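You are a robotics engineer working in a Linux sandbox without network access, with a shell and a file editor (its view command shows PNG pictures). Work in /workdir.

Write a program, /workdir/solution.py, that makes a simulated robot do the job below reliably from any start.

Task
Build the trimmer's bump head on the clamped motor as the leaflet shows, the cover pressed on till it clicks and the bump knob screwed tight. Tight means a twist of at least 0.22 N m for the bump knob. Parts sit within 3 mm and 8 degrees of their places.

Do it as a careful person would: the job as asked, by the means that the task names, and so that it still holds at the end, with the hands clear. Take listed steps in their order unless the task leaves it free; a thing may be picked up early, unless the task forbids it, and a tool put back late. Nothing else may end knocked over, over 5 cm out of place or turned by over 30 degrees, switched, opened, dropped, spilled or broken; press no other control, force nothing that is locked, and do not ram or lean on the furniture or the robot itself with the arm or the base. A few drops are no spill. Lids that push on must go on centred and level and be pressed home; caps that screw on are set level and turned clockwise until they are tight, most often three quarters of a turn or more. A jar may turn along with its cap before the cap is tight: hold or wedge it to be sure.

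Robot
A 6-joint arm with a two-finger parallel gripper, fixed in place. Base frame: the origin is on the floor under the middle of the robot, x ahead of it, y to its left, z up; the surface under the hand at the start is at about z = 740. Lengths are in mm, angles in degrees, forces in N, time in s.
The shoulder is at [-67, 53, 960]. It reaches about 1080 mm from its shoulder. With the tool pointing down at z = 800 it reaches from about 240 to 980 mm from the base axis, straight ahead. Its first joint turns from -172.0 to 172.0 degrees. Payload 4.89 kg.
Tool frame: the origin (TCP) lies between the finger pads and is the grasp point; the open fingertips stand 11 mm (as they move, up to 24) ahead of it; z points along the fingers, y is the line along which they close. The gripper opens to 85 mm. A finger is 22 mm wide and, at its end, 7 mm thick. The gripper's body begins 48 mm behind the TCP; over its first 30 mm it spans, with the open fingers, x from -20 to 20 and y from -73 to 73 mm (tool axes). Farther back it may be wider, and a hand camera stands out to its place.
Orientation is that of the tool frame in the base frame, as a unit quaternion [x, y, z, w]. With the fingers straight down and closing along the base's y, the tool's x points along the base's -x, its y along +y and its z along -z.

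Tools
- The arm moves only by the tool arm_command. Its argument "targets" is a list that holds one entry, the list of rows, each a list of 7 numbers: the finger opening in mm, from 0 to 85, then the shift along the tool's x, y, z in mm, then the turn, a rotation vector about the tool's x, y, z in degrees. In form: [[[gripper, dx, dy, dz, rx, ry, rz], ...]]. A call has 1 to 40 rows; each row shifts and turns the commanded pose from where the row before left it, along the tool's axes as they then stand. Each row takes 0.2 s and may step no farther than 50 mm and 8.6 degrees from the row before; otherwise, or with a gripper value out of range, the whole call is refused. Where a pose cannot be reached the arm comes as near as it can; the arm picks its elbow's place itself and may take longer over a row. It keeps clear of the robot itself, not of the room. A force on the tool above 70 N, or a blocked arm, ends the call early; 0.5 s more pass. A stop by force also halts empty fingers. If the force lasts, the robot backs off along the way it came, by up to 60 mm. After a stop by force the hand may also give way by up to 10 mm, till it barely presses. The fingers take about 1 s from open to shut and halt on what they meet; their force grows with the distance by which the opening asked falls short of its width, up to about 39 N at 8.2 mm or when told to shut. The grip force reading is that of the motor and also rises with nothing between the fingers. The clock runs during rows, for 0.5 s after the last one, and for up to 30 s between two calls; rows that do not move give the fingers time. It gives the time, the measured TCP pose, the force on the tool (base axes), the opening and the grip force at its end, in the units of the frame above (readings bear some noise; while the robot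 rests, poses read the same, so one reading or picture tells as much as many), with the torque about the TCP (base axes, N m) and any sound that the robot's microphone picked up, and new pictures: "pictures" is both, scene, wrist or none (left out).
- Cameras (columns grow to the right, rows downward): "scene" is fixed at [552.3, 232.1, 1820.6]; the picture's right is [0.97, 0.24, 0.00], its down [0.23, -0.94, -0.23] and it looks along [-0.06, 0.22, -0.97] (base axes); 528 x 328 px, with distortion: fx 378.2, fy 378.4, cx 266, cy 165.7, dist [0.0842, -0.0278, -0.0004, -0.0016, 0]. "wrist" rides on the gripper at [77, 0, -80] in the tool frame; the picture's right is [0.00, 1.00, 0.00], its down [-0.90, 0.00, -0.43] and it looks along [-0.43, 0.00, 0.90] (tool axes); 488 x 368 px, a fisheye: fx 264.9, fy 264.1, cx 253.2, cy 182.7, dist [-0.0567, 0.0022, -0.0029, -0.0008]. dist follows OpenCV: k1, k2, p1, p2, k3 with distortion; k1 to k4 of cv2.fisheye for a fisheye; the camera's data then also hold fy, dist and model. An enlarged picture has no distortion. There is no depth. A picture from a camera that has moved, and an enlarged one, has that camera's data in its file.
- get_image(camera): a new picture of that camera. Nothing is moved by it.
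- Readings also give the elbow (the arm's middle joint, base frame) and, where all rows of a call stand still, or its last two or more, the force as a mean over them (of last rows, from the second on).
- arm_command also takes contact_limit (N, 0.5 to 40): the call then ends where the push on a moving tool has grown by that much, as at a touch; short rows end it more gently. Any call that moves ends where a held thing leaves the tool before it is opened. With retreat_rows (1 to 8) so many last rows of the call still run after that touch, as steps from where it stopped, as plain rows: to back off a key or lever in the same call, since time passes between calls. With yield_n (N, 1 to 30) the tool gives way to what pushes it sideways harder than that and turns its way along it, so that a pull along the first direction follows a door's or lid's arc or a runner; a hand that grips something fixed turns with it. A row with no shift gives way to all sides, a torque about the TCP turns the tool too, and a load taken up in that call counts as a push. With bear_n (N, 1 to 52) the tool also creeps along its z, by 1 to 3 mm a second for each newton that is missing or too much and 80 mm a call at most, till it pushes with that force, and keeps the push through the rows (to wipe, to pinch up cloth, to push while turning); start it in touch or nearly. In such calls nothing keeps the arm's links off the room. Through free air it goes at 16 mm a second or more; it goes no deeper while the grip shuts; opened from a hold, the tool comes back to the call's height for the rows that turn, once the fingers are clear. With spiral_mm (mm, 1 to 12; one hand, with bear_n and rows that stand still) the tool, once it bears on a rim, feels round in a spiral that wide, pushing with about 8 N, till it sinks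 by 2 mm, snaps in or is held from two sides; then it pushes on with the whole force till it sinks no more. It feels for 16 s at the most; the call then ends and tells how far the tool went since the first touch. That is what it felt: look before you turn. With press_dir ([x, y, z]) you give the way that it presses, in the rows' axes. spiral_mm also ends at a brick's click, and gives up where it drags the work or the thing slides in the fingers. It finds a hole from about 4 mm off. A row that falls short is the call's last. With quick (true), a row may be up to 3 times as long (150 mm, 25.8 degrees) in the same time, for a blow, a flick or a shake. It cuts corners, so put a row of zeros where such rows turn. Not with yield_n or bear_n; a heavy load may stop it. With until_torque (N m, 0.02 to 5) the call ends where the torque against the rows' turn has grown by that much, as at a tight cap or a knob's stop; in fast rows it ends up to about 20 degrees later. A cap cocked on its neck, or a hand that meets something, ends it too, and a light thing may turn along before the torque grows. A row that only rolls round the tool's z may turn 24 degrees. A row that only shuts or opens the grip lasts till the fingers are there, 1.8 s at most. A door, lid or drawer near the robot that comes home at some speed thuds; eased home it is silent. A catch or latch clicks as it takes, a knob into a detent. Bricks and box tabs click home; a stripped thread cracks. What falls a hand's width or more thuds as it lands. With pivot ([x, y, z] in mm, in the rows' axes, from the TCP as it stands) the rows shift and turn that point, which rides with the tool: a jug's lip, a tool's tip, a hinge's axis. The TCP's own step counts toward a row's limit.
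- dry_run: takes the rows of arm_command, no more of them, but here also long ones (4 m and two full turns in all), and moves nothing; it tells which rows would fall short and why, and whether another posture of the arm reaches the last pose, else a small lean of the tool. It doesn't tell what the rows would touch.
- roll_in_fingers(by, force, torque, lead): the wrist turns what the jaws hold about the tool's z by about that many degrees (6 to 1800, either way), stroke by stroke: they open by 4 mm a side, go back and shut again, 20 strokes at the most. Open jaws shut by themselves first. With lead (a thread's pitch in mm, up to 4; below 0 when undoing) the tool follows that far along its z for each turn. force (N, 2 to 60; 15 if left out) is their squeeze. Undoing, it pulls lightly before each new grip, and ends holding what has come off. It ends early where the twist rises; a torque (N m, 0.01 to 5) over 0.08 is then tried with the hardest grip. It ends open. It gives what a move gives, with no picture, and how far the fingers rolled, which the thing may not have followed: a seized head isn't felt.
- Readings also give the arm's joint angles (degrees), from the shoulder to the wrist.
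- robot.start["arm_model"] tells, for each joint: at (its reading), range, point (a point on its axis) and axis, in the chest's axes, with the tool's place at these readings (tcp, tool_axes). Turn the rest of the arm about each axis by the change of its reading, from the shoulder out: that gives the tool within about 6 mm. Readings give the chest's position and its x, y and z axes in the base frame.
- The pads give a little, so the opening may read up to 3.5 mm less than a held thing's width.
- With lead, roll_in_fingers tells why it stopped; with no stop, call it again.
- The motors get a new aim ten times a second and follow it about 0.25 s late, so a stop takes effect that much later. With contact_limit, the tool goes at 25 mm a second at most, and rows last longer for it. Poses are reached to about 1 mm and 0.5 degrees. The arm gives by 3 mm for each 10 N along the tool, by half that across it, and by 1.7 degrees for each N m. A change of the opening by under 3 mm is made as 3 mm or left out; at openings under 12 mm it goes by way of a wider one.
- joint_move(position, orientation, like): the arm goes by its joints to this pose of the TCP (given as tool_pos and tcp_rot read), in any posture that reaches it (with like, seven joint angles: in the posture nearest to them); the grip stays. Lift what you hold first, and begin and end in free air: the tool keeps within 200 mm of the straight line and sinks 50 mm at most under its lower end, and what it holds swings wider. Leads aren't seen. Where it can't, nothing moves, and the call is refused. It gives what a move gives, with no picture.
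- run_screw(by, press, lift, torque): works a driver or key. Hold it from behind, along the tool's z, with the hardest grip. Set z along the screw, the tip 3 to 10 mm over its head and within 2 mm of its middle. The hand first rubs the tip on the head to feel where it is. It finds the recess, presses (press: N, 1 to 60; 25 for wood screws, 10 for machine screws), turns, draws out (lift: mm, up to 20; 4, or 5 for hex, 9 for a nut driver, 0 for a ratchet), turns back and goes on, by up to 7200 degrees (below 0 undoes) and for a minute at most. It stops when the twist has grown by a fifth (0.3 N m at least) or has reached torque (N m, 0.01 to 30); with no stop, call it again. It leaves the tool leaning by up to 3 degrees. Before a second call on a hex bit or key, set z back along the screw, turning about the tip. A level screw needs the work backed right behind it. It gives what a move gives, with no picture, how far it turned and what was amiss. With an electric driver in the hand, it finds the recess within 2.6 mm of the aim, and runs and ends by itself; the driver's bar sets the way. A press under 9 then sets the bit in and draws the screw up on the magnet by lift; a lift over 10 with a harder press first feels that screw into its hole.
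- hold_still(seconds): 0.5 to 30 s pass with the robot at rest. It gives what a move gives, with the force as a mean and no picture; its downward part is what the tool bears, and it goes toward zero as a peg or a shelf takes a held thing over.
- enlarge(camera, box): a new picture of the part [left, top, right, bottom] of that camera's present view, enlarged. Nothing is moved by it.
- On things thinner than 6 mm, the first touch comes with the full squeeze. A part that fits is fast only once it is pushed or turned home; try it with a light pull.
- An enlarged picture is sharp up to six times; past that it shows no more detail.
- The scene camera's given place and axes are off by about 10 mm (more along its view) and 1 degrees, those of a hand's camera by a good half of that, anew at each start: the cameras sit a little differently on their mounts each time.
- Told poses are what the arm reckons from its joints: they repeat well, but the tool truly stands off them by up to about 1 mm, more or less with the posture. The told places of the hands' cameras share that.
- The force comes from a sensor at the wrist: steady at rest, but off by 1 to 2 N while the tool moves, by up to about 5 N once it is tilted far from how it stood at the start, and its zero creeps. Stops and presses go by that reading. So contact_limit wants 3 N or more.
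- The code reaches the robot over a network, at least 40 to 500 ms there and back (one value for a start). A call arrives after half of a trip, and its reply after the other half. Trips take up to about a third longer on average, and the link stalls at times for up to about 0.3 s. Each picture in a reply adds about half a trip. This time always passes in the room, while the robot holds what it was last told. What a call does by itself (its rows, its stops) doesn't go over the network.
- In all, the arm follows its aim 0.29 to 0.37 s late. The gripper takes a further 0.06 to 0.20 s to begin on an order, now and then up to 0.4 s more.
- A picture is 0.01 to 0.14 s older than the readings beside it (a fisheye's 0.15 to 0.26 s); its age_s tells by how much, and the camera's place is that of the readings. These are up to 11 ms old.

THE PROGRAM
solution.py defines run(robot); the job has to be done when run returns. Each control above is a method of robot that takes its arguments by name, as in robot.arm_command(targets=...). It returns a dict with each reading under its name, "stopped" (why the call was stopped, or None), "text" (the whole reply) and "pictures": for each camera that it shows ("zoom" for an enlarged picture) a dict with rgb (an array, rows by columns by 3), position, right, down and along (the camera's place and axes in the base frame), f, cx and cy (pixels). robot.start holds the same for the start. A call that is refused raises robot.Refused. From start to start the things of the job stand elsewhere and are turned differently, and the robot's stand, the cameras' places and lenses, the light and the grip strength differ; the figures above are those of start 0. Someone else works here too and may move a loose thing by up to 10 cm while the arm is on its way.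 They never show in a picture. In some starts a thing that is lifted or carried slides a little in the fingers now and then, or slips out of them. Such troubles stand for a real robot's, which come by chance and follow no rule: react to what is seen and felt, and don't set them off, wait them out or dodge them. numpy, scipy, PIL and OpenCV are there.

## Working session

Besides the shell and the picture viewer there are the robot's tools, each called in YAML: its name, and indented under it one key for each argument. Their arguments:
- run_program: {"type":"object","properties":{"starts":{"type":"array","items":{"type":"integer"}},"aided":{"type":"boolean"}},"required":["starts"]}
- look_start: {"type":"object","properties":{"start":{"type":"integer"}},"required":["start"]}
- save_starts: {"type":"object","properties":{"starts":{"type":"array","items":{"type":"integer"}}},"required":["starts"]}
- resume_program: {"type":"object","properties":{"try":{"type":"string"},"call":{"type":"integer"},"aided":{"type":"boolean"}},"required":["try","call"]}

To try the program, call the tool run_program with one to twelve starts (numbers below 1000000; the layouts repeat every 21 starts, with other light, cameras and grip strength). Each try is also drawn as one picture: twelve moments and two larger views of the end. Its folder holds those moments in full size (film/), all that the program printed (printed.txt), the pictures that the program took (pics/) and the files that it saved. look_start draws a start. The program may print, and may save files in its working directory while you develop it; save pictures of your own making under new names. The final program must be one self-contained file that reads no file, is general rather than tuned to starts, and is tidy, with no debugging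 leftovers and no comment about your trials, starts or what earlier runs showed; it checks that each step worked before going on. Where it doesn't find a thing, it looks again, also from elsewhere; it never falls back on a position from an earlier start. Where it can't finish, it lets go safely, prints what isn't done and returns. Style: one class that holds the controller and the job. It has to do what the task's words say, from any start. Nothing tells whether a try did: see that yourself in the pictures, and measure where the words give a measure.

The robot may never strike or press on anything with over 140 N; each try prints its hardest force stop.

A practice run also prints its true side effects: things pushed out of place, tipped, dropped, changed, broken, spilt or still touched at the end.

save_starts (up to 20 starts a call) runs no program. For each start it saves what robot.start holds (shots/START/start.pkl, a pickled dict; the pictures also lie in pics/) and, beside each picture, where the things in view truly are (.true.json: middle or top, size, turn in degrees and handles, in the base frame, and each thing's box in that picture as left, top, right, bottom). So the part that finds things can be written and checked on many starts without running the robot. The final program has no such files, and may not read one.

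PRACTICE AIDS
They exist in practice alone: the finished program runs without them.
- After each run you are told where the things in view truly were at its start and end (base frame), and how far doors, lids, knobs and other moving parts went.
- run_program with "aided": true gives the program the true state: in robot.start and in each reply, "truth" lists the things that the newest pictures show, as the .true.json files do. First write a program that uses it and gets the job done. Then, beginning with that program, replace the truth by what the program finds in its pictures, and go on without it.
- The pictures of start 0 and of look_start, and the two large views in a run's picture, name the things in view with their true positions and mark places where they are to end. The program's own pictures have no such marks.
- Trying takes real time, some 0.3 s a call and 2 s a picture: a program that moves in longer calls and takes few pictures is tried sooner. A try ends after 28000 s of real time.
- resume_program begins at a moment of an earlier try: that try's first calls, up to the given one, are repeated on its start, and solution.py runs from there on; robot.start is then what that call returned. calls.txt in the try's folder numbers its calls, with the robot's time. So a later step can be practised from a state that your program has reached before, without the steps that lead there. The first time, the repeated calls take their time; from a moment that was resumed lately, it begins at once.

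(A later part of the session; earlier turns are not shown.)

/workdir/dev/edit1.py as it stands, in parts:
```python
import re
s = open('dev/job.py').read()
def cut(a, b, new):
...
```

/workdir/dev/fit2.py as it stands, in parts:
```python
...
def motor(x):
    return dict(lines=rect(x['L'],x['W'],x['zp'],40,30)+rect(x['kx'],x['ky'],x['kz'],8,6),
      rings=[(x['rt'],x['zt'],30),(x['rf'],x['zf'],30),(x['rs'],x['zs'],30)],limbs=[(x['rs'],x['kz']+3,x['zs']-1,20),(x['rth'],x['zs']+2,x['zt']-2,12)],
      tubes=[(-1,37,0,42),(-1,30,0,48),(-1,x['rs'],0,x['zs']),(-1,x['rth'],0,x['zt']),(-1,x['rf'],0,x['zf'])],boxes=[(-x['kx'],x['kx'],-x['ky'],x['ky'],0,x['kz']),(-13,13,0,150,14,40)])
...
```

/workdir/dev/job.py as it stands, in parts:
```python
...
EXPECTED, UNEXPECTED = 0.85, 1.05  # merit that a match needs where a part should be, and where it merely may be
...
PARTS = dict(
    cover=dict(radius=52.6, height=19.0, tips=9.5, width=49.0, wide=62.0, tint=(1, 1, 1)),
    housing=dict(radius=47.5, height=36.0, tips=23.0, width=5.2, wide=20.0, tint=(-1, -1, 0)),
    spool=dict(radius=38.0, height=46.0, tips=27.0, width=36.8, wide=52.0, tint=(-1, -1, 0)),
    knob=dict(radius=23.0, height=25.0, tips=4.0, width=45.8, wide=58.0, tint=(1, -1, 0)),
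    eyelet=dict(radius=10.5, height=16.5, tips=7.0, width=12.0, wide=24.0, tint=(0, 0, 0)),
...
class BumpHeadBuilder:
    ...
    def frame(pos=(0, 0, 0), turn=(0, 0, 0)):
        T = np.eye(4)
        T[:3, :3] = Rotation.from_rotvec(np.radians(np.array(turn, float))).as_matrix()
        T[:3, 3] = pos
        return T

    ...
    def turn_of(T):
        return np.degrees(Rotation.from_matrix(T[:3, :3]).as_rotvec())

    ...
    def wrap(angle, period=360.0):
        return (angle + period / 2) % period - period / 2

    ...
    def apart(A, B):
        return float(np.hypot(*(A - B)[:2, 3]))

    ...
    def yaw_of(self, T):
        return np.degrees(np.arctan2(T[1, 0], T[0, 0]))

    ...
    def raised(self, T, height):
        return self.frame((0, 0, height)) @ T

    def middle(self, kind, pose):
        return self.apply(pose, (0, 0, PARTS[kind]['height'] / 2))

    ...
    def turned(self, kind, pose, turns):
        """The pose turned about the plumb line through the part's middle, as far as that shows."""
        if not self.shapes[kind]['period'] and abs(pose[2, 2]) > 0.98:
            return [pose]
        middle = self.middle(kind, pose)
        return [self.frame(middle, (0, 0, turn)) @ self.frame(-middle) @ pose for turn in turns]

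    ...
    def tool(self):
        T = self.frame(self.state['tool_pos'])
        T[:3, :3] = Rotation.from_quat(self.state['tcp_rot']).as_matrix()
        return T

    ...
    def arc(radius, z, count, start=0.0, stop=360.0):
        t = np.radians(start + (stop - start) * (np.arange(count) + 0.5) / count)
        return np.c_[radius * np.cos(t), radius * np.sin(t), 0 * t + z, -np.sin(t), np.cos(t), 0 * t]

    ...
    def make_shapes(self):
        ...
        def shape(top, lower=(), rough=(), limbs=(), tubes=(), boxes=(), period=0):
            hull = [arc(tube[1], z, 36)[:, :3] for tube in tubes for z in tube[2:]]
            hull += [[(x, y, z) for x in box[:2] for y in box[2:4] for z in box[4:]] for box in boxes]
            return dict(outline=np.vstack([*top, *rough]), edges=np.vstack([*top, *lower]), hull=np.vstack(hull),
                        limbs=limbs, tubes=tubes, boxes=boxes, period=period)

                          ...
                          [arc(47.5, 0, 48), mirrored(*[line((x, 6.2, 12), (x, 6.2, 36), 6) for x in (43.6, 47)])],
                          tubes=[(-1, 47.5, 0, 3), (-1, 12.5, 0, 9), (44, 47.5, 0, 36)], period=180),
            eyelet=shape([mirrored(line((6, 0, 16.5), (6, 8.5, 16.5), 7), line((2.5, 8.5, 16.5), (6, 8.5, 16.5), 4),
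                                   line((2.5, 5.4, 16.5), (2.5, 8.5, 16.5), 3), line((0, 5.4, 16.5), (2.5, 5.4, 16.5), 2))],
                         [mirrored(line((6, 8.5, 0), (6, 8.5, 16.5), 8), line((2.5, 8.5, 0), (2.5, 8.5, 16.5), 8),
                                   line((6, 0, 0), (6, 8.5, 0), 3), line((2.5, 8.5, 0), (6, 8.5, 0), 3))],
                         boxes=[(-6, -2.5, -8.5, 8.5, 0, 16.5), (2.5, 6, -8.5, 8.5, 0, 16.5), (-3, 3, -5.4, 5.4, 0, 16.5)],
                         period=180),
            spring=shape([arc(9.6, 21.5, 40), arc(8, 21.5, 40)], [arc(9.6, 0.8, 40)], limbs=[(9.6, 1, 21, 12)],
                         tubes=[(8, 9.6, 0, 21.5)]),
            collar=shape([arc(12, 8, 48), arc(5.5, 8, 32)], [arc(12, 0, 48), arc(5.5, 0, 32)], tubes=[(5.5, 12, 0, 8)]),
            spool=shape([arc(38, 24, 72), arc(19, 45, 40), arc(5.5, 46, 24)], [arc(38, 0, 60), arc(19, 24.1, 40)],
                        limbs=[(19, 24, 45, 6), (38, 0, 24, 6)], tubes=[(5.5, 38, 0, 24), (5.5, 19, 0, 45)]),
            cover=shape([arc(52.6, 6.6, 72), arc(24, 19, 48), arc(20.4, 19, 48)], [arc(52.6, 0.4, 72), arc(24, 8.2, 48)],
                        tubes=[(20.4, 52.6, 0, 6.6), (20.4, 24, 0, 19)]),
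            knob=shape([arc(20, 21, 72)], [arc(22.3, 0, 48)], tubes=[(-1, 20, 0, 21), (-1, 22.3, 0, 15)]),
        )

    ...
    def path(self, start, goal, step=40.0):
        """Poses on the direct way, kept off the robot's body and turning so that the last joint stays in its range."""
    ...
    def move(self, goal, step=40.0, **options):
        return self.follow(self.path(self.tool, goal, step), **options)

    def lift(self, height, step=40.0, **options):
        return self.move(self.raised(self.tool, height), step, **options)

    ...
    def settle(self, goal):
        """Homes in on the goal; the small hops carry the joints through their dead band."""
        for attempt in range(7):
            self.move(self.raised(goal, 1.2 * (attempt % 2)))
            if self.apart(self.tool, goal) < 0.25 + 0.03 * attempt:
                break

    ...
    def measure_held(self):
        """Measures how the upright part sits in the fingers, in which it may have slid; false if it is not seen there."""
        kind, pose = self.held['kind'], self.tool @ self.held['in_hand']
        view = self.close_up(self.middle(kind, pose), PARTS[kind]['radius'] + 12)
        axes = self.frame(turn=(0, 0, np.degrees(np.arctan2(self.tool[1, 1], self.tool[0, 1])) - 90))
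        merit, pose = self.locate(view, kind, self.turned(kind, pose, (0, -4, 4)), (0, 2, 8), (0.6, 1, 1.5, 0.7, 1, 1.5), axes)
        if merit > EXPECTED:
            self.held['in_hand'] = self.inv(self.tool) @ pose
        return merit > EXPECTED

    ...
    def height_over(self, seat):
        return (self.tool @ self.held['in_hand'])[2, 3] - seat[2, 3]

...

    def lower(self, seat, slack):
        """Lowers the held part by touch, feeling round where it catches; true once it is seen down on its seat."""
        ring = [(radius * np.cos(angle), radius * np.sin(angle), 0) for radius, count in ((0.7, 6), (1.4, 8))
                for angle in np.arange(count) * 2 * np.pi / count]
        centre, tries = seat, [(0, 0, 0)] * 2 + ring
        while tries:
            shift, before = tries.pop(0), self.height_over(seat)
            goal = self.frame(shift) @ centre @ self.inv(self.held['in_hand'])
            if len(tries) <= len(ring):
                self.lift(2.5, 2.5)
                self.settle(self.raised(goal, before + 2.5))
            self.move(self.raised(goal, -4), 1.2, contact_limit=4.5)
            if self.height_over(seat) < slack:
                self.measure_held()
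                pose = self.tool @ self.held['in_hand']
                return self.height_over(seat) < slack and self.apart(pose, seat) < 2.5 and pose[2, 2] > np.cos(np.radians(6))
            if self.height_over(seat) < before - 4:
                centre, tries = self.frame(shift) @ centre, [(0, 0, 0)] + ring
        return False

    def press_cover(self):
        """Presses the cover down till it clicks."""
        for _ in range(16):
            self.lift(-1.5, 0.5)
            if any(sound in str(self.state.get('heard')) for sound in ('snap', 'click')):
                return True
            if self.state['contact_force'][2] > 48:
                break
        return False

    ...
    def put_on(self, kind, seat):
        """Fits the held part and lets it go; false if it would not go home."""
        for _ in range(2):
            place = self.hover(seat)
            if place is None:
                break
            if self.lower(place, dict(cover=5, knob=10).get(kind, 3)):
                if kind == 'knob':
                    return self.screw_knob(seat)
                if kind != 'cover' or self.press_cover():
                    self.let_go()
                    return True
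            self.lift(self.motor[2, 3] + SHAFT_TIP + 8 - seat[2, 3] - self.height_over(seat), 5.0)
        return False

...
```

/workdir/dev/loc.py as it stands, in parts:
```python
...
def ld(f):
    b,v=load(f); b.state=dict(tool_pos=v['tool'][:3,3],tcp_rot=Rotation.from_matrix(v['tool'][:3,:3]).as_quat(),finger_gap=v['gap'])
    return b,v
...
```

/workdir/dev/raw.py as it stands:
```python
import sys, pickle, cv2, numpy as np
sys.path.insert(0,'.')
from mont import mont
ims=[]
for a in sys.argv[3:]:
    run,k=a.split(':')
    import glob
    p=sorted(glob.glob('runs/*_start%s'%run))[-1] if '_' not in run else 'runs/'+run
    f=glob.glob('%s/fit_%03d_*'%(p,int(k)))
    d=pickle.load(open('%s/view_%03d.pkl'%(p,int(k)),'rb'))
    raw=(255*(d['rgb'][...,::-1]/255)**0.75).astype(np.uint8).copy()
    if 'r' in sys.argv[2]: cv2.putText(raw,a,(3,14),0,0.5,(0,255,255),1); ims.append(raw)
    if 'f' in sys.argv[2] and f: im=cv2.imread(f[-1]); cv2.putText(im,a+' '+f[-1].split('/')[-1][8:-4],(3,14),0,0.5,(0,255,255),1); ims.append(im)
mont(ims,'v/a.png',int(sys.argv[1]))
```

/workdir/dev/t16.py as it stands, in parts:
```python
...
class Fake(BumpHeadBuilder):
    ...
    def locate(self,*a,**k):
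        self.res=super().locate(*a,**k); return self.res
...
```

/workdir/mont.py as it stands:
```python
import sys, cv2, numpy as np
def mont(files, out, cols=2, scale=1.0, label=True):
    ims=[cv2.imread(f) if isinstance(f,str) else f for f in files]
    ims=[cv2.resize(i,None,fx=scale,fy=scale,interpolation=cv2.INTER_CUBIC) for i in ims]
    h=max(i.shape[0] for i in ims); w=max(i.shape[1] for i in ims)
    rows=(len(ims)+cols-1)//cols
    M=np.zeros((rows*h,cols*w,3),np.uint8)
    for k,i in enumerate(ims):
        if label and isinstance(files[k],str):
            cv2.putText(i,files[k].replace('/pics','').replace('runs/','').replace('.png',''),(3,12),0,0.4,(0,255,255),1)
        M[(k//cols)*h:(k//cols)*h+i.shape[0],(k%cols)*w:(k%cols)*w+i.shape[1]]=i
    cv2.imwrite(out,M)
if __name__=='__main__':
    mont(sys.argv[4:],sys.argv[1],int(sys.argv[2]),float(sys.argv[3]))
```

```bash
cd /workdir && python3 - <<'EOF'
s=open('dev/job.py').read()
old=s[s.index("            spring=shape("):s.index("            collar=shape(")]
new="""            spring=shape([arc(9.6, 21.1, 40), arc(8.2, 21.1, 40)], [arc(9.6, 0.4, 40)], limbs=[(9.6, 1, 21, 8)],
                         tubes=[(8.2, 9.6, 0, 21.1)]),
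"""
open('dev/job.py','w').write(s.replace(old,new))
EOF
grep -n "housing" runs/018_start61/log.txt | head -12 | cut -c1-220; sed -n '/measure_held housing v23/,/lowered housing/p' runs/018_start61/log.txt | cut -c1-200; python3 dev/t16.py housing,eyelet,collar,cover,knob
```

```text
4:  89.7 #54        sight housing v21 m 1.90 moved [-0.6, 0.6, 0.0] tilt 0 true-est [0.2, -1.1, 0.6] tilt 0 yaw -56.0 | z 833.9 gap 20.5
5:  92.8 #56        sight housing v22 m 1.81 moved [-0.0, -0.1, 0.0] tilt 0 true-est [0.2, -1.0, 0.6] tilt 0 yaw -56.0 | z 809.3 gap 20.5
6: 114.5 #69        measure_held housing v23 m 1.25 moved [0.9, 1.2, 0.8] tilt 1 true-est [0.2, 0.0, -0.7] tilt 0 yaw -43.0 | z 918.2 gap 5.3
13: 179.4 #106      measure_held housing v24 m 1.58 moved [1.0, -1.1, -0.6] tilt 1 true-est [0.4, -0.5, 0.7] tilt 1 yaw -45.0 | z 836.3 gap 5.3
14: 179.4 #106    lowered housing True [-0.0 -0.5 -0.1 | 0.1 0.8 -0.7] | z 836.3 gap 5.3
15: 189.1 #111      inspect housing v25 m 1.87 moved [-0.2, 0.2, -0.5] tilt 0 true-est [-0.2, -1.1, 1.1] tilt 0 yaw -46.0 | z 908.2 gap 84.9
16: 189.1 #111  install housing -> None | z 908.2 gap 84.9
 114.5 #69        measure_held housing v23 m 1.25 moved [0.9, 1.2, 0.8] tilt 1 true-est [0.2, 0.0, -0.7] tilt 0 yaw -43.0 | z 918.2 gap 5.3
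      #74 ['stopped in row 16: touch'] [574.1, 479.7, 844.3] F [-1.3, -1.1, 0.3] gap 5.3
      #78 ['stopped in row 8: touch'] [574.0, 479.1, 843.6] F [-0.1, -0.6, -0.7] gap 5.3
      #83 ['stopped in row 6: touch'] [575.1, 479.2, 844.5] F [-3.3, -2.0, 0.7] gap 5.3
      #92 ['stopped in row 7: touch'] [574.9, 479.7, 844.3] F [-3.7, -4.2, 0.9] gap 5.5
      #98 ['stopped in row 7: touch'] [574.1, 480.5, 844.2] F [-0.1, -0.9, 0.3] gap 5.3
      #105 ['stopped in row 13: touch'] [573.4, 478.8, 836.3] F [0.0, -0.3, 0.2] gap 5.3
 179.4 #106      measure_held housing v24 m 1.58 moved [1.0, -1.1, -0.6] tilt 1 true-est [0.4, -0.5, 0.7] tilt 1 yaw -45.0 | z 836.3 gap 5.3
 179.4 #106    lowered housing True [-0.0 -0.5 -0.1 | 0.1 0.8 -0.7] | z 836.3 gap 5.3
housing sight 1.74 1.77 1.80 1.81 1.81 1.84 1.85 1.87 1.87 1.88 1.88 1.88 1.88 1.89 1.89 1.90 1.90 1.90 1.90 1.92 | worst ['54:22', '52:21', '52:22'] err mean [-0.3 -0.3  0.2] sd [1.  0.7 0.4]
housing measure_held 1.25 1.53 1.55 1.56 1.58 1.60 1.60 1.63 1.63 1.64 1.67 1.67 1.69 1.70 1.73 1.73 1.76 1.76 1.78 1.78 | worst ['61:23', '55:24', '57:24'] err mean [-0.3 -0.   0.2] sd [1.  0.6 0.8]
housing inspect 1.77 1.79 1.81 1.81 1.82 1.82 1.83 1.83 1.84 1.87 | worst ['52:25', '56:25', '54:25'] err mean [-0.2 -0.2  0.3] sd [1.1 0.8 0.7]
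eyelet sight 0.04 1.62 1.65 1.68 1.69 1.72 1.72 1.74 1.75 1.76 1.77 1.77 1.77 1.78 1.80 1.81 1.81 1.83 1.84 1.84 1.84 1.85 1.86 1.86 1.86 1.87 1.87 1.87 1.87 1.88 1.88 1.89 1.89 1.89 1.89 1.90 1.91 1.91 1.91 1.91 1.93 1.93 1.94 1.94 1.95 1.96 | worst ['52:32', '53:34', '53:33'] err mean [-0.1 -0.3 -0. ] sd [1.  0.7 0.5]
eyelet measure_held 1.02 1.10 1.14 1.15 1.18 1.20 1.30 1.31 1.32 1.32 1.34 1.35 1.35 1.36 1.36 1.38 1.39 1.39 1.41 1.41 1.43 1.44 1.45 1.45 1.45 1.46 1.46 1.47 1.48 1.48 1.48 1.50 1.50 1.51 1.51 1.52 1.55 1.56 1.60 1.61 1.69 | worst ['55:33', '59:35', '56:29'] err mean [-0.2 -0.5  0.5] sd [1.1 0.8 0.8]
eyelet inspect 1.39 1.54 1.58 1.65 1.67 1.71 1.71 1.72 1.72 1.72 1.72 1.74 1.76 1.77 1.78 1.79 1.83 1.85 1.86 1.87 | worst ['59:36', '52:38', '58:30'] err mean [-0.5 -0.5  0.7] sd [1.1 0.6 0.5]
collar sight 0.06 1.70 1.74 1.74 1.76 1.77 1.81 1.81 1.82 1.82 1.82 1.83 1.83 1.84 1.84 1.85 1.87 1.87 1.88 1.89 1.90 1.90 1.90 1.93 | worst ['61:42', '52:44', '54:41'] err mean [ 0.  -0.1  0.1] sd [0.9 0.7 0.5]
collar measure_held 1.34 1.47 1.52 1.52 1.56 1.57 1.59 1.61 1.64 1.65 1.68 1.69 1.72 1.73 1.74 1.76 1.76 1.77 1.79 1.81 | worst ['54:44', '58:44', '59:45'] err mean [-0.2 -0.1  0.1] sd [0.9 0.7 0.7]
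collar inspect 1.64 1.67 1.68 1.69 1.71 1.72 1.73 1.75 1.75 1.76 | worst ['58:45', '56:45', '52:51'] err mean [-0.  -0.2 -0. ] sd [0.8 0.7 0.6]
cover sight 0.04 1.28 1.58 1.59 1.60 1.60 1.60 1.61 1.63 1.64 1.66 1.66 1.67 1.68 1.68 1.68 1.69 1.71 1.71 1.71 1.72 1.72 1.72 1.75 1.75 1.76 1.76 1.83 | worst ['59:53', '52:61', '58:52'] err mean [-0.   0.  -0.4] sd [0.9 0.8 0.4]
cover measure_held 1.33 1.46 1.50 1.53 1.57 1.58 1.59 1.60 1.61 1.61 1.61 1.62 1.63 1.64 1.65 1.67 1.68 1.70 1.70 1.71 | worst ['59:60', '59:61', '53:55'] err mean [-0.2  0.1 -0. ] sd [0.9 0.7 0.7]
cover inspect 1.70 1.70 1.71 1.72 1.73 1.75 1.75 1.76 1.77 1.82 | worst ['53:57', '61:58', '55:55'] err mean [-0.1  0.   0.2] sd [1.2 0.7 0.7]
knob sight 1.08 1.13 1.15 1.21 1.22 1.22 1.23 1.24 1.24 1.26 1.26 1.27 1.28 1.28 1.30 1.30 1.31 1.31 1.31 1.36 1.37 1.42 | worst ['60:57', '56:60', '52:66'] err mean [ 0.  -0.   0.6] sd [1.1 0.6 0.5]
knob measure_held 1.18 1.22 1.24 1.24 1.28 1.28 1.28 1.30 1.30 1.30 1.31 1.31 1.31 1.33 1.34 1.34 1.34 1.35 1.36 1.38 | worst ['54:62', '54:61', '60:59'] err mean [-0.3 -0.2  0.3] sd [1.  0.7 0.7]
knob inspect 1.15 1.27 1.28 1.29 1.29 1.29 1.30 1.35 1.38 1.42 | worst ['53:62', '55:60', '59:67'] err mean [-0.2 -0.2 -0.3] sd [1.2 0.8 0.6]
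```

```bash
cd /workdir && cat > dev/t18.py <<'EOF'
from t16 import *
def go(name,kind,**k):
    run,i=name.split(':'); b,v=ld('runs/018_start%s/view_%03d.pkl'%(run,int(i)))
    pose0=b.tool@b.held['in_hand']
    axes = b.frame(turn=(0, 0, np.degrees(np.arctan2(b.tool[1, 1], b.tool[0, 1])) - 90))
    t=[t for t in v['truth'] if t['name']==N[kind]]; t=min(t,key=lambda t:np.linalg.norm(np.array(t['centre'])-b.middle(kind,pose0)))
    def rep(tag,m,P): print(name,tag,'m %.2f'%m,'mv',axes[:3,:3].T@(b.middle(kind,P)-b.middle(kind,pose0)),'rot',axes[:3,:3].T@b.turn_of(P@b.inv(pose0)),'err',axes[:3,:3].T@(np.array(t['centre'])-b.middle(kind,P)),'yaw %.1f true %s'%(b.wrap(b.yaw_of(P),180),t['yaw']))
    m,P=b.locate(v,kind,b.turned(kind,pose0,(0,-4,4)),(0,2,8),(0.6,1,1.5,0.7,1,1.5),axes); rep('now',m,P)
    m,P=b.locate(v,kind,b.turned(kind,P,(0,-4,4)),(0,2,8),(0.6,1,1.5,0.7,1,1.5),axes); rep('twice',m,P)
    m,P=b.locate(v,kind,b.turned(kind,pose0,(0,-2,2,-4,4,-6,6)),(0,2,8),(0.6,1,1.5,0.7,1,1.5),axes,tries=12); rep('finer',m,P)
    m,P=b.locate(v,kind,b.turned(kind,pose0,(0,-2,2,-4,4,-6,6)),(3,2,8),(0.6,1,1.5,0.7,1,1.5),axes,tries=12); rep('3d',m,P)
    m,P=b.locate(v,kind,b.turned(kind,pose0,(0,-2,2,-4,4,-6,6)),(0,2,8),(2,1,3,2,3,3),axes,tries=12); rep('loose',m,P)
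for a in sys.argv[2:]: go(a,sys.argv[1])
EOF
python3 dev/t18.py housing 61:23 55:23; python3 dev/t18.py eyelet 59:28 59:29 59:30 55:33;  sed -n '/sight eyelet v26/,/inspect eyelet v31/p' runs/018_start59/log.txt | cut -c1-170
```

```text
61:23 now m 1.25 mv [0.9 1.2 0.8] rot [0.3 0.6 2.6] err [ 0.  -0.2 -0.7] yaw -42.2 true -43.0
61:23 twice m 1.74 mv [ 1.7  0.7 -0.5] rot [0.2 0.1 1.6] err [-0.7  0.3  0.6] yaw -43.3 true -43.0
61:23 finer m 1.34 mv [1.1 1.1 0.5] rot [0.3 0.4 1.2] err [-0.1 -0.  -0.4] yaw -43.7 true -43.0
61:23 3d m 1.73 mv [ 1.8  0.6 -0.7] rot [ 0.2 -0.   1.8] err [-0.8  0.4  0.7] yaw -43.0 true -43.0
61:23 loose m 1.41 mv [1.2 1.  0.3] rot [0.3 0.3 1.3] err [-0.3  0.  -0.2] yaw -43.5 true -43.0
55:23 now m 1.64 mv [ 0.3 -1.3 -0.6] rot [ 0.2 -0.1  0.2] err [-0.5  1.4  1.3] yaw -45.0 true -45.0
55:23 twice m 1.63 mv [ 0.3 -1.4 -0.6] rot [ 0.2 -0.1  0.2] err [-0.6  1.5  1.4] yaw -44.9 true -45.0
55:23 finer m 1.65 mv [ 0.3 -1.3 -0.5] rot [ 0.2 -0.1  0.1] err [-0.5  1.4  1.2] yaw -45.0 true -45.0
55:23 3d m 1.65 mv [ 0.2 -1.2 -0.4] rot [ 0.3 -0.   0.1] err [-0.4  1.3  1.1] yaw -45.0 true -45.0
55:23 loose m 1.65 mv [ 0.3 -1.3 -0.5] rot [ 0.2 -0.1  0.2] err [-0.5  1.4  1.3] yaw -45.0 true -45.0
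59:28 now m 1.45 mv [ 0.1 -0.7 -2.3] rot [0.9 0.5 1.6] err [-1.4  0.6  1.5] yaw -43.4 true -45.0
59:28 twice m 1.47 mv [ 0.3 -0.7 -2.6] rot [1.1 0.4 1.1] err [-1.5  0.6  1.7] yaw -43.9 true -45.0
59:28 finer m 1.48 mv [ 0.3 -0.7 -2.5] rot [0.7 0.4 1.4] err [-1.5  0.6  1.7] yaw -43.6 true -45.0
59:28 3d m 1.53 mv [ 1.3 -0.6 -3.8] rot [ 0.9 -0.4  0.9] err [-2.5  0.5  2.9] yaw -44.1 true -45.0
59:28 loose m 1.54 mv [ 0.9 -0.6 -3.3] rot [ 1.  -0.2  1.1] err [-2.2  0.6  2.5] yaw -43.9 true -45.0
59:29 now m 1.41 mv [-0.4 -0.1  0.1] rot [ 0.4 -1.1 -1.1] err [-1.1  0.5  0.8] yaw -46.4 true -47.0
59:29 twice m 1.48 mv [-0.2 -0.2 -0.1] rot [ 0.8 -1.3  0.1] err [-1.3  0.6  1. ] yaw -45.2 true -47.0
59:29 finer m 1.56 mv [ 0.4 -0.2 -0.8] rot [ 0.5 -0.1 -0.4] err [-1.9  0.6  1.8] yaw -45.6 true -47.0
59:29 3d m 1.66 mv [ 2.6 -0.1 -3.4] rot [ 0.6 -1.7 -1.2] err [-4.1  0.5  4.4] yaw -46.5 true -47.0
59:29 loose m 1.53 mv [-0.9 -0.3  0.6] rot [ 1.7 -0.4 -1. ] err [-0.6  0.7  0.4] yaw -46.2 true -47.0
59:30 now m 1.69 mv [ 0.1  0.  -0.4] rot [ 0.3 -0.  -0.1] err [-0.9  0.8  1.6] yaw -45.1 true -45.0
59:30 twice m 1.70 mv [ 0.1  0.1 -0.4] rot [0.6 1.3 0.2] err [-1.   0.8  1.7] yaw -44.8 true -45.0
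59:30 finer m 1.69 mv [ 0.1  0.  -0.4] rot [ 0.3 -0.  -0.1] err [-0.9  0.8  1.6] yaw -45.1 true -45.0
59:30 3d m 1.60 mv [ 1.2  0.  -1.8] rot [-0.3  0.3 -0.4] err [-2.1  0.8  3. ] yaw -45.4 true -45.0
59:30 loose m 1.81 mv [-0.6  0.1  0.5] rot [ 1.3  0.9 -0. ] err [-0.2  0.8  0.8] yaw -45.0 true -45.0
55:33 now m 1.02 mv [ 0.1 -1.3  1.3] rot [-0.   0.7 -2.8] err [ 0.4  1.8 -0.9] yaw -46.9 true -44.0
55:33 twice m 1.06 mv [ 0.6 -1.   0.5] rot [-0.6  0.4 -0.4] err [-0.1  1.4 -0.1] yaw -44.6 true -44.0
55:33 finer m 1.05 mv [ 0.9 -0.9  0.2] rot [-0.1  0.1  0.4] err [-0.4  1.4  0.2] yaw -43.7 true -44.0
55:33 3d m 1.09 mv [ 1.1 -1.4  0.2] rot [-0.2  0.  -2.6] err [-0.6  1.9  0.2] yaw -46.8 true -44.0
55:33 loose m 1.26 mv [ 1.1 -1.  -0.1] rot [-1.4  0.1 -0.8] err [-0.6  1.4  0.4] yaw -44.9 true -44.0
 116.8 #82        sight eyelet v26 m 1.87 moved [-0.5, -0.2, 0.0] tilt 0 true-est [-0.7, 0.2, -0.3] tilt 0 yaw -120.0 | z 834.0 gap 23.8
 119.8 #84        sight eyelet v27 m 1.91 moved [0.1, -0.1, 0.0] tilt 0 true-est [-0.8, 0.3, -0.3] tilt 0 yaw -120.0 | z 791.1 gap 23.8
 130.6 #91        measure_held eyelet v28 m 1.45 moved [0.1, -0.7, -2.3] tilt 1 true-est [-1.4, -0.6, 1.5] tilt 0 yaw -45.0 | z 870.4 gap 11.9
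      #99 ['stopped in row 18: touch'] [579.4, 515.3, 849.2] F [0.6, 0.3, 0.4] gap 11.9
      #102 ['stopped in row 7: touch'] [579.5, 515.2, 849.3] F [-0.1, 0.7, 0.6] gap 11.9
      #109 ['stopped in row 6: touch'] [580.3, 515.4, 849.5] F [0.2, -0.1, 0.7] gap 11.9
      #113 ['stopped in row 7: touch'] [580.0, 516.2, 849.0] F [0.0, 0.6, 0.4] gap 11.9
      #116 ['stopped in row 9: touch'] [578.2, 517.0, 843.6] F [-0.8, 1.2, 0.3] gap 11.9
      #119 ['stopped in row 7: touch'] [577.5, 516.4, 841.4] F [-1.9, 3.3, -0.1] gap 11.9
      #127 ['stopped in row 5: touch'] [579.2, 516.5, 844.9] F [-1.3, 2.1, 1.3] gap 11.9
      #131 ['stopped in row 7: touch'] [578.6, 517.4, 843.1] F [-0.4, 1.7, 0.3] gap 11.9
      #135 ['stopped in row 8: touch'] [577.7, 517.6, 840.4] F [0.0, 0.9, -0.1] gap 11.9
      #142 ['stopped in row 6: touch'] [577.7, 516.4, 842.2] F [-2.1, 2.9, 0.3] gap 11.9
      #149 ['stopped in row 5: touch'] [578.5, 515.8, 845.0] F [-3.4, 4.8, -0.2] gap 11.9
      #153 ['stopped in row 5: touch'] [579.1, 515.6, 847.1] F [-2.4, 3.3, -0.5] gap 11.9
      #161 ['stopped in row 5: touch'] [580.6, 516.4, 849.1] F [0.1, 0.2, 0.9] gap 11.9
      #165 ['stopped in row 9: touch'] [579.5, 517.1, 845.0] F [-0.2, 1.4, -0.3] gap 11.9
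      #168 ['stopped in row 7: touch'] [579.1, 517.6, 842.3] F [-1.5, 2.1, 0.0] gap 11.9
      #175 ['stopped in row 6: touch'] [580.4, 518.1, 842.9] F [-3.4, 5.3, -0.2] gap 11.9
      #182 ['stopped in row 8: touch'] [579.5, 518.6, 840.4] F [-1.8, 2.2, 1.4] gap 11.9
      #187 ['stopped in row 7: touch'] [579.2, 518.7, 840.5] F [-2.3, 3.4, 0.9] gap 11.9
      #190 ['stopped in row 5: touch'] [578.6, 517.0, 842.7] F [-2.2, 4.1, 0.1] gap 11.9
      #194 ['stopped in row 6: touch'] [579.4, 517.4, 842.7] F [-2.5, 3.7, -0.3] gap 11.9
      #200 ['stopped in row 6: touch'] [579.6, 517.4, 843.7] F [-3.5, 5.3, 0.0] gap 11.9
      #206 ['stopped in row 4: touch'] [581.2, 517.2, 847.2] F [-2.3, 5.1, 0.5] gap 11.9
      #213 ['stopped in row 8: touch'] [580.1, 518.0, 843.6] F [-1.6, 2.3, 0.2] gap 11.9
      #218 ['stopped in row 9: touch'] [579.5, 519.0, 840.7] F [-1.3, 1.1, 1.4] gap 11.9
      #221 ['stopped in row 7: touch'] [578.8, 518.2, 840.7] F [0.2, 1.4, 0.8] gap 11.9
      #229 ['stopped in row 6: touch'] [578.5, 518.2, 840.7] F [-1.2, 1.1, 0.8] gap 11.9
      #236 ['stopped in row 5: touch'] [578.4, 516.4, 842.6] F [-4.2, 4.7, -0.3] gap 11.9
      #245 ['stopped in row 4: touch'] [579.4, 516.2, 846.6] F [-2.6, 2.4, -0.1] gap 11.9
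      #254 ['stopped in row 4: touch'] [580.8, 516.0, 849.3] F [0.0, 0.5, 0.9] gap 11.9
 326.8 #254    lowered eyelet False [-0.8 -1.4 15.2 | 0.3 0.1 -0.1] | z 849.3 gap 11.9
 330.8 #257        measure_held eyelet v29 m 1.41 moved [-0.4, -0.1, 0.1] tilt 1 true-est [-1.2, -0.4, 0.8] tilt 1 yaw -47.0 | z 872.9 gap 11.9
 340.9 #262      measure_held eyelet v30 m 1.69 moved [0.1, 0.0, -0.4] tilt 0 true-est [-1.3, -0.1, 1.6] tilt 1 yaw -45.0 | z 831.5 gap 11.9
 340.9 #262    lowered eyelet True [-1.2 -0.1 -2.8 | -0.3 -0.3 0.1] | z 831.5 gap 11.9
 348.6 #268      inspect eyelet v31 m 1.72 moved [-0.4, -0.1, 0.2] tilt 1 true-est [-1.0, 0.2, 0.5] tilt 0 yaw -45.0 | z 909.9 gap 85.1
```

```bash
cd /workdir && python3 - <<'EOF'
import sys; sys.path.insert(0,'dev')
from t16 import *
for k in (25,28,29,30,31,34,35,36):
    b,v=ld('runs/018_start59/view_%03d.pkl'%k)
    T=v['tool']
    print(k,v['tag'],'tool',T[:3,3],'yaw %.1f'%b.yaw_of(T),[(t['name'][-6:],t['centre'],t['yaw'],t['tilt']) for t in v['truth'] if t['name'] in (N['housing'],N['eyelet']) and t['centre'][2]>790])
print(b.built[0]['pose'][:3,3],b.yaw_of(b.built[0]['pose']),b.motor[:3,3],b.yaw_of(b.motor))
print([t for t in v['truth'] if 'motor' in t['name']])
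EOF
python3 dev/raw.py 3 r 59:25 59:28 59:30 59:31 55:33 55:34
```

```text
25 inspect tool [542.  541.2 908.5] yaw -131.9 [('ousing', [548.0, 548.0, 808.0], 135.0, 0)]
28 measure_held tool [580.6 515.1 870.4] yaw -135.0 [('ousing', [548.0, 548.0, 808.0], 135.0, 0), ('eyelet', [580.0, 514.0, 847.0], -45.0, 0)]
29 measure_held tool [579.2 516.2 872.9] yaw -136.8 [('ousing', [548.0, 547.0, 808.0], 135.0, 0), ('eyelet', [579.0, 515.0, 849.0], -47.0, 1)]
30 measure_held tool [580.4 515.3 831.5] yaw -135.4 [('ousing', [549.0, 547.0, 809.0], 134.0, 5), ('eyelet', [580.0, 514.0, 808.0], -45.0, 1)]
31 inspect tool [572.7 507.8 909.9] yaw -135.5 [('ousing', [547.0, 548.0, 808.0], 134.0, 0), ('eyelet', [579.0, 515.0, 810.0], -45.0, 0)]
34 measure_held tool [516.2 579.4 871.6] yaw -135.1 [('ousing', [547.0, 548.0, 808.0], 134.0, 0), ('eyelet', [579.0, 515.0, 810.0], -45.0, 0), ('eyelet', [516.0, 578.0, 849.0], -45.0, 1)]
35 measure_held tool [515.4 580.4 831.7] yaw -135.2 [('ousing', [547.0, 548.0, 809.0], 135.0, 3), ('eyelet', [579.0, 515.0, 814.0], -44.0, 3), ('eyelet', [515.0, 579.0, 809.0], -45.0, 1)]
36 inspect tool [510.5 572.2 910. ] yaw -127.9 [('ousing', [548.0, 547.0, 808.0], 135.0, 0), ('eyelet', [580.0, 515.0, 810.0], -44.0, 0), ('eyelet', [515.0, 578.0, 810.0], -43.0, 0)]
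[548.4 547.  790.3] -45.2035557265002 [548.6 547.5 740. ] -44.99609257067834
[]
```

View /workdir/v/a.png

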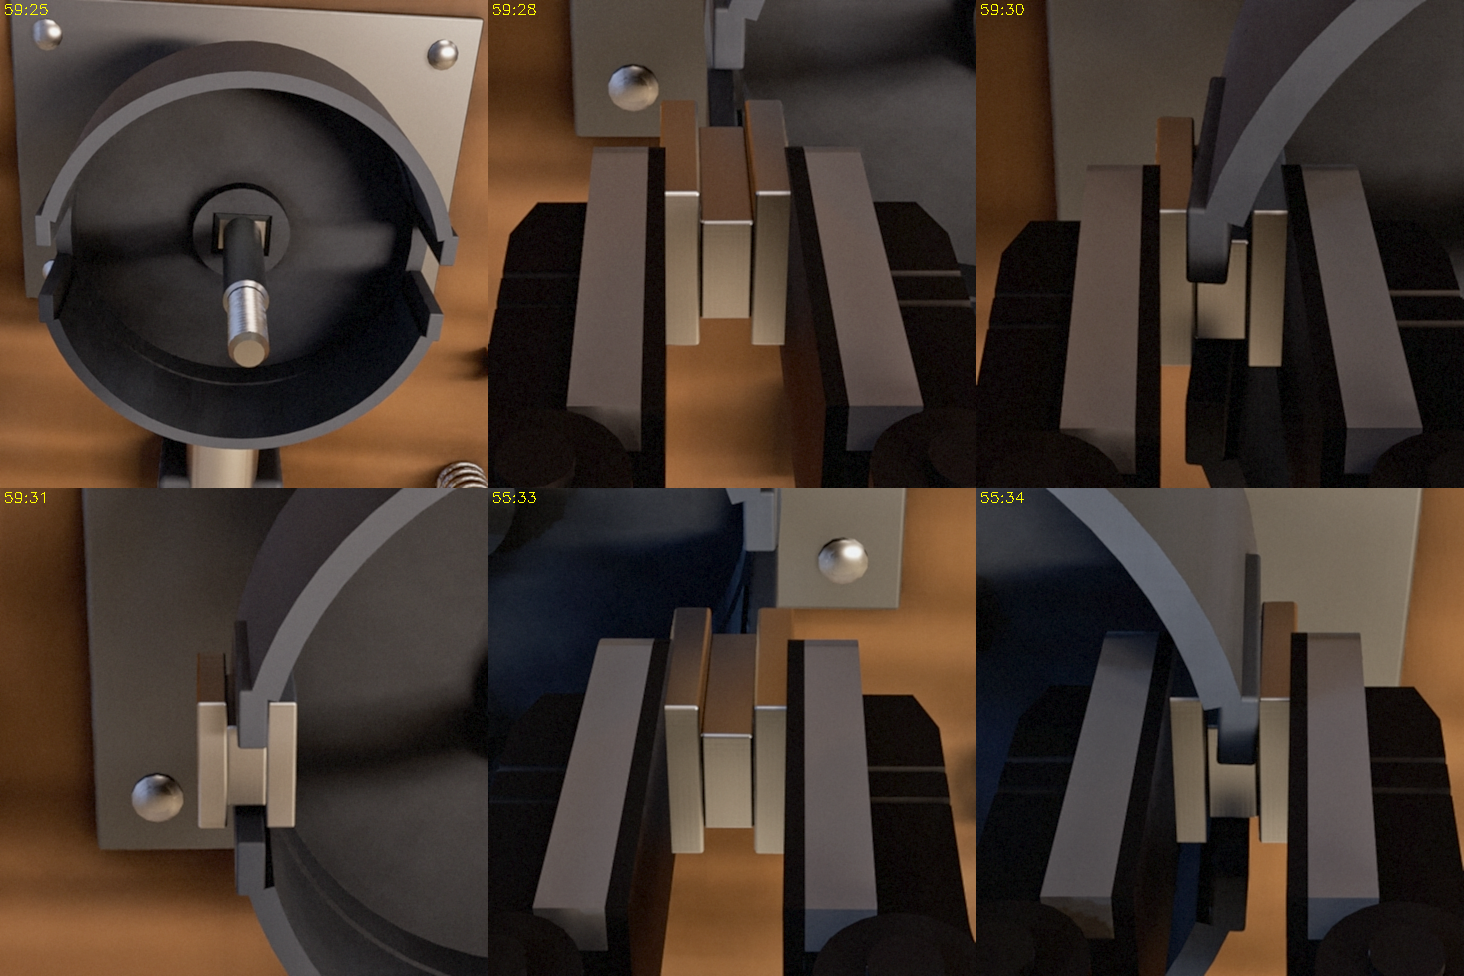

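```bash
cd /workdir && python3 - <<'EOF'
s=open('dev/job.py').read()
old=s[s.index("    def lower(self, seat, slack):"):s.index("    def press_cover")]
new='''    def lower(self, seat):
        """Lowers the held part by touch, feeling round where it catches; true once it is seen down on its seat.

        The housing rocks under an eyelet that catches, so each new try with an eyelet begins above the rim.
        """
        kind = self.held['kind']
        slack, rim = dict(cover=5, knob=10).get(kind, 3), 26 if kind == 'eyelet' else 0
        ring = [(radius * np.cos(angle), radius * np.sin(angle), 0) for radius, count in ((0.8, 6), (1.6, 8))
                for angle in np.pi / 2 + np.arange(count) * 2 * np.pi / count]
        centre, tries = seat, [(0, 0, 0)] * 2 + ring
        while tries:
            shift, before = tries.pop(0), max(self.height_over(seat), rim)
            goal = centre @ self.frame(shift) @ self.inv(self.held['in_hand'])
            if len(tries) <= len(ring):
                self.lift(before + 2.5 - self.height_over(seat), 4.0)
                self.settle(self.raised(goal, before + 2.5))
            self.move(self.raised(goal, -2), 1.2, contact_limit=4.5)
            if self.height_over(seat) < slack:
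                self.measure_held()
                pose = self.tool @ self.held['in_hand']
                return self.height_over(seat) < slack and self.apart(pose, seat) < 2.5 and pose[2, 2] > np.cos(np.radians(6))
            if max(self.height_over(seat), rim) < before - 4:
                centre, tries = centre @ self.frame(shift), [(0, 0, 0)] + ring
        return False

'''
s=s.replace(old,new)
s=s.replace("if self.lower(place, dict(cover=5, knob=10).get(kind, 3)):","if self.lower(place):")
s=s.replace("""        merit, pose = self.locate(view, kind, self.turned(kind, pose, (0, -4, 4)), (0, 2, 8), (0.6, 1, 1.5, 0.7, 1, 1.5), axes)
""","""        doubt = (3 if PARTS[kind]['radius'] > 30 else 0, 2, 8)
        merit, pose = self.locate(view, kind, self.turned(kind, pose, range(-6, 7, 2)), doubt, (0.6, 1, 1.5, 0.7, 1, 1.5), axes, 9)
""")
open('dev/job.py','w').write(s)
EOF
python3 dev/t16.py housing,eyelet,spool,cover 2>&1 | grep held; grep -h -B1 -A4 "left the tool" runs/018*/log.txt | cut -c1-190
```

```text
housing measure_held 1.40 1.48 1.51 1.56 1.56 1.58 1.60 1.61 1.63 1.63 1.65 1.66 1.67 1.68 1.69 1.72 1.73 1.73 1.77 1.78 | worst ['61:24', '55:24', '60:23'] err mean [-0.3 -0.1  0.2] sd [1.  0.6 0.8]
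eyelet measure_held 1.05 1.10 1.14 1.17 1.20 1.24 1.30 1.31 1.31 1.32 1.35 1.36 1.36 1.38 1.40 1.40 1.41 1.43 1.43 1.45 1.46 1.47 1.47 1.48 1.48 1.48 1.48 1.50 1.51 1.52 1.53 1.53 1.55 1.56 1.56 1.56 1.57 1.59 1.61 1.61 1.69 | worst ['55:33', '59:35', '56:29'] err mean [-0.2 -0.6  0.6] sd [1.1 0.7 0.8]
spool measure_held 0.73 0.81 0.81 0.81 0.84 0.88 0.88 0.92 0.98 1.03 1.05 1.08 1.18 1.22 1.24 1.35 1.39 1.42 1.46 1.47 | worst ['52:54', '53:50', '55:48'] err mean [-0.2 -0.2  0.3] sd [1.1 1.  1.3]
cover measure_held 1.06 1.10 1.17 1.21 1.26 1.29 1.36 1.38 1.39 1.40 1.41 1.46 1.48 1.55 1.56 1.58 1.61 1.63 1.63 1.66 | worst ['54:53', '53:56', '54:54'] err mean [-0.5 -0.2  0.4] sd [0.9 1.  1.1]
 279.4 #173        sight collar v45 m 1.81 moved [-0.1, 0.6, 0.0] tilt 0 true-est [1.6, 0.8, -0.6] tilt 0 yaw -127.0 | z 781.1 gap 36.4
      #178 ['stopped in row 10: the held thing left the tool'] [529.7, 558.4, 871.7] F [-0.5, -0.3, -0.3] gap 0.0
 294.4 #182        note take_stock collar v46 m 1.64 [517.0, 651.0, 745.0] true-est [2.9, 1.5, -0.6] tilt 180 yaw 111.0 | z 941.3 gap 85.2
 294.4 #182    scan collar -> None | z 941.3 gap 85.2
 300.4 #186        sight collar v47 m 1.82 moved [1.5, 0.7, 0.0] tilt 0 true-est [1.4, 0.8, -0.6] tilt 180 yaw 111.0 | z 834.3 gap 36.4
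 303.7 #188        sight collar v48 m 1.87 moved [0.4, 0.5, 0.0] tilt 0 true-est [0.9, 0.4, -0.6] tilt 180 yaw 111.0 | z 781.3 gap 36.4
--
 401.6 #245        sight cover v58 m 1.60 moved [0.3, 0.0, 0.0] tilt 0 true-est [1.1, 1.0, -1.1] tilt 0 yaw 72.0 | z 788.2 gap 62.0
      #255 ['stopped in row 4: the held thing left the tool'] [300.5, 711.1, 795.8] F [-0.6, -0.5, -0.9] gap 35.2
 421.7 #259        note take_stock cover v59 m 1.85 [300.0, 710.0, 750.0] true-est [2.8, 1.9, -1.1] tilt 0 yaw 70.0 | z 941.8 gap 85.2
 421.7 #259    scan cover -> None | z 941.8 gap 85.2
 427.2 #263        sight cover v60 m 1.64 moved [1.4, 0.7, 0.0] tilt 0 true-est [1.4, 1.2, -1.1] tilt 0 yaw 70.0 | z 829.1 gap 62.4
 430.3 #265        sight cover v61 m 1.60 moved [0.3, 0.3, 0.0] tilt 0 true-est [1.0, 0.9, -1.1] tilt 0 yaw 70.0 | z 788.2 gap 62.4
--
 468.4 #264        sight knob v57 m 1.22 moved [0.1, -0.1, 0.0] tilt 0 true-est [0.6, 0.9, -0.0] tilt 0 yaw 51.0 | z 790.5 gap 58.4
      #271 ['stopped in row 8: the held thing left the tool'] [556.3, 663.7, 821.6] F [0.3, 0.2, -0.9] gap 5.3
 487.2 #275        note take_stock knob v58 m 1.54 [594.0, 671.0, 753.0] true-est [1.7, 0.4, -0.0] tilt 0 yaw 61.0 | z 941.1 gap 85.1
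 487.2 #275    scan knob -> None | z 941.1 gap 85.1
 493.3 #279        sight knob v59 m 1.30 moved [0.5, -0.3, 0.0] tilt 0 true-est [1.2, 0.7, -0.0] tilt 0 yaw 61.0 | z 830.7 gap 58.1
 496.5 #281        sight knob v60 m 1.25 moved [0.2, 0.4, 0.0] tilt 0 true-est [1.0, 0.4, -0.0] tilt 0 yaw 61.0 | z 790.5 gap 58.1
--
 399.5 #228        sight cover v52 m 1.66 moved [0.2, 0.1, 0.0] tilt 0 true-est [0.2, -0.8, -0.1] tilt 0 yaw -107.0 | z 786.8 gap 62.2
      #239 ['stopped in row 10: the held thing left the tool'] [596.5, 437.0, 886.3] F [-0.7, 0.2, 0.0] gap 11.5
 423.7 #243        note take_stock cover v53 m 1.81 [571.0, 463.0, 749.0] true-est [-0.3, -0.4, -0.1] tilt 0 yaw -110.0 | z 940.3 gap 85.1
 423.7 #243    scan cover -> None | z 940.3 gap 85.1
 430.1 #247        sight cover v54 m 1.83 moved [0.3, 0.1, -0.1] tilt 0 true-est [-0.6, -0.6, -0.1] tilt 0 yaw -110.0 | z 827.7 gap 62.5
 433.4 #249        sight cover v55 m 1.75 moved [-0.0, 0.1, -0.0] tilt 0 true-est [-0.6, -0.7, -0.0] tilt 0 yaw -110.0 | z 787.6 gap 62.5
--
 545.9 #394        sight cover v56 m 1.63 moved [-0.2, 0.3, 0.4] tilt 0 true-est [-0.0, 0.9, -0.1] tilt 0 yaw -153.0 | z 786.6 gap 62.4
      #398 ['stopped in row 4: the held thing left the tool'] [304.8, 841.8, 794.6] F [0.7, 0.5, 0.3] gap 28.7
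 558.7 #402        note take_stock cover v57 m 1.85 [307.0, 842.0, 750.0] true-est [-0.4, 0.5, -0.5] tilt 0 yaw -150.0 | z 939.4 gap 84.8
 558.7 #402    scan cover -> None | z 939.4 gap 84.8
 564.2 #406        sight cover v58 m 1.77 moved [-0.1, 0.2, -0.6] tilt 0 true-est [-0.3, 0.3, 0.1] tilt 0 yaw -150.0 | z 828.6 gap 62.0
 567.0 #408        sight cover v59 m 1.61 moved [-0.0, 0.2, 0.6] tilt 0 true-est [-0.3, 0.1, -0.5] tilt 0 yaw -150.0 | z 787.2 gap 62.0
```

```bash
cd /workdir && grep -H "left the tool" runs/01[5-7]*/log.txt runs/01[0-6]*/printed.txt | cut -c1-200; sed -n 1,12p runs/018_start52/calls.txt | cut -c1-200
```

```text
runs/017_start42/log.txt:      #149 ['stopped in row 3: the held thing left the tool'] [597.1, 728.4, 883.9] F [0.0, -0.1, 0.0] gap 0.0
runs/017_start42/log.txt:      #1194 ['stopped in row 5: the held thing left the tool'] [652.9, 440.6, 920.5] F [-0.8, -0.2, -0.5] gap 0.0
runs/017_start43/log.txt:      #338 ['heard: thud', 'stopped in row 8: the held thing left the tool'] [694.3, 476.1, 915.6] F [-0.3, 0.2, 1.6] gap 0.0
runs/017_start43/log.txt:      #360 ['heard: thud', 'stopped in row 6: the held thing left the tool'] [668.4, 507.0, 913.9] F [0.2, 0.0, 1.8] gap 0.0
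runs/017_start43/log.txt:      #474 ['stopped in row 1: the held thing left the tool'] [758.1, 376.9, 897.5] F [-0.1, 0.4, 0.8] gap 1.1
runs/017_start49/log.txt:      #706 ['stopped in row 6: the held thing left the tool'] [651.7, 509.6, 921.6] F [0.1, 0.7, -1.2] gap 0.0
runs/017_start50/log.txt:      #221 ['heard: thud', 'stopped in row 5: the held thing left the tool'] [658.4, 428.5, 896.7] F [0.1, -1.2, 0.6] gap 0.0
runs/017_start50/log.txt:      #236 ['heard: thud', 'stopped in row 4: the held thing left the tool'] [714.0, 429.1, 896.3] F [0.3, -0.5, -0.4] gap 0.0
runs/017_start50/log.txt:      #1268 ['stopped in row 3: the held thing left the tool'] [662.7, 306.9, 896.2] F [1.1, 0.9, -0.8] gap 0.0
runs/017_start50/log.txt:      #1784 ['stopped in row 4: the held thing left the tool'] [588.6, 375.0, 790.1] F [0.8, 0.7, -1.4] gap 0.0
runs/017_start50/log.txt:      #2039 ['stopped in row 18: the held thing left the tool'] [587.5, 374.8, 772.5] F [0.4, -0.2, 0.0] gap 0.0
runs/012_start22/printed.txt:      #238 arm_command ['heard: thud', 'stopped in row 3: the held thing left the tool'] [924.8, 349.0, 896.8] F [0.0, -0.3, -0.4] T [0.03, -0.02, 0.02] gap 3.6
runs/012_start22/printed.txt:      #315 arm_command ['heard: thud', 'stopped in row 3: the held thing left the tool'] [310.9, 709.5, 897.3] F [0.5, -0.2, -0.5] T [0.02, 0.07, 0.01] gap 37.7
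1 1.0 s arm_command
2 7.7 s arm_command
3 7.9 s enlarge
4 8.2 s enlarge
5 8.5 s enlarge
6 8.8 s enlarge
7 9.1 s enlarge
8 9.4 s enlarge
9 9.7 s enlarge
10 10.0 s enlarge
11 10.3 s enlarge
12 10.6 s enlarge
```

```bash
cd /workdir && python3 - <<'EOF'
s=open('dev/job.py').read()
s=s.replace("""        doubt = (3 if PARTS[kind]['radius'] > 30 else 0, 2, 8)
        merit, pose = self.locate(view, kind, self.turned(kind, pose, range(-6, 7, 2)), doubt, (0.6, 1, 1.5, 0.7, 1, 1.5), axes, 9)
        if merit > EXPECTED:
""","""        spread = (0.6, 1, 1.5, 0.7, 1, 1.5)
        merit, pose = self.locate(view, kind, self.turned(kind, pose, range(-6, 7, 2)), (0, 2, 8), spread, axes, 9)
        if merit and PARTS[kind]['radius'] > 30:
            merit, pose = self.locate(view, kind, self.turned(kind, pose, (0, -2, 2)), (0, 2, 2), spread, axes)
        if merit > EXPECTED:
""")
open('dev/job.py','w').write(s)
EOF
python3 dev/t16.py housing,spool,cover 2>&1 | grep held; python3 dev/t15.py knob near | sed 's/np.float64//g';  python3 dev/t15.py knob far | sed 's/np.float64//g'; python3 dev/raw.py 4 rf 60:57 54:61 53:62 59:56
```

```text
housing measure_held 1.53 1.56 1.58 1.59 1.60 1.60 1.63 1.63 1.64 1.67 1.68 1.69 1.70 1.72 1.73 1.73 1.76 1.77 1.78 1.78 | worst ['55:24', '57:24', '61:24'] err mean [-0.4 -0.1  0.3] sd [1.  0.6 0.8]
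spool measure_held 0.90 1.04 1.04 1.10 1.14 1.20 1.22 1.23 1.24 1.27 1.35 1.42 1.46 1.47 1.48 1.52 1.56 1.58 1.58 1.64 | worst ['52:55', '54:49', '59:50'] err mean [-0.4 -0.2  0.2] sd [1.  0.7 0.7]
cover measure_held 1.33 1.44 1.50 1.54 1.58 1.58 1.58 1.59 1.59 1.60 1.60 1.61 1.65 1.65 1.66 1.68 1.68 1.70 1.70 1.70 | worst ['59:60', '59:61', '53:55'] err mean [-0.2  0.1 -0. ] sd [0.9 0.7 0.8]
22 [((23.4), (3.4), (1.94)), ((20.2), (21.2), (1.8)), ((22.4), (21.2), (1.44)), ((19.6), (13.0), (1.41)), ((18.0), (-2.0), (1.38)), ((18.6), (10.0), (1.36)), ((17.6), (7.0), (1.34)), ((16.8), (2.2), (1.33)), ((25.8), (25.8), (1.33)), ((16.6), (4.0), (1.32)), ((14.0), (1.0), (1.32)), ((13.2), (-1.6), (1.32)), ((14.8), (-1.8), (1.32)), ((3.4), (-0.4), (1.01))]
22 [((20.2), (20.8), (1.99)), ((25.8), (4.2), (1.23)), ((19.6), (13.6), (1.0)), ((2.2), (-2.0), (0.83)), ((24.6), (27.8), (0.81)), ((5.0), (-2.0), (0.77)), ((6.6), (-2.0), (0.74)), ((8.8), (-2.0), (0.74)), ((10.6), (20.4), (0.73)), ((5.2), (27.8), (0.73)), ((7.8), (24.0), (0.73)), ((6.8), (25.2), (0.73)), ((11.2), (-1.8), (0.73)), ((10.2), (-1.6), (0.72))]
```

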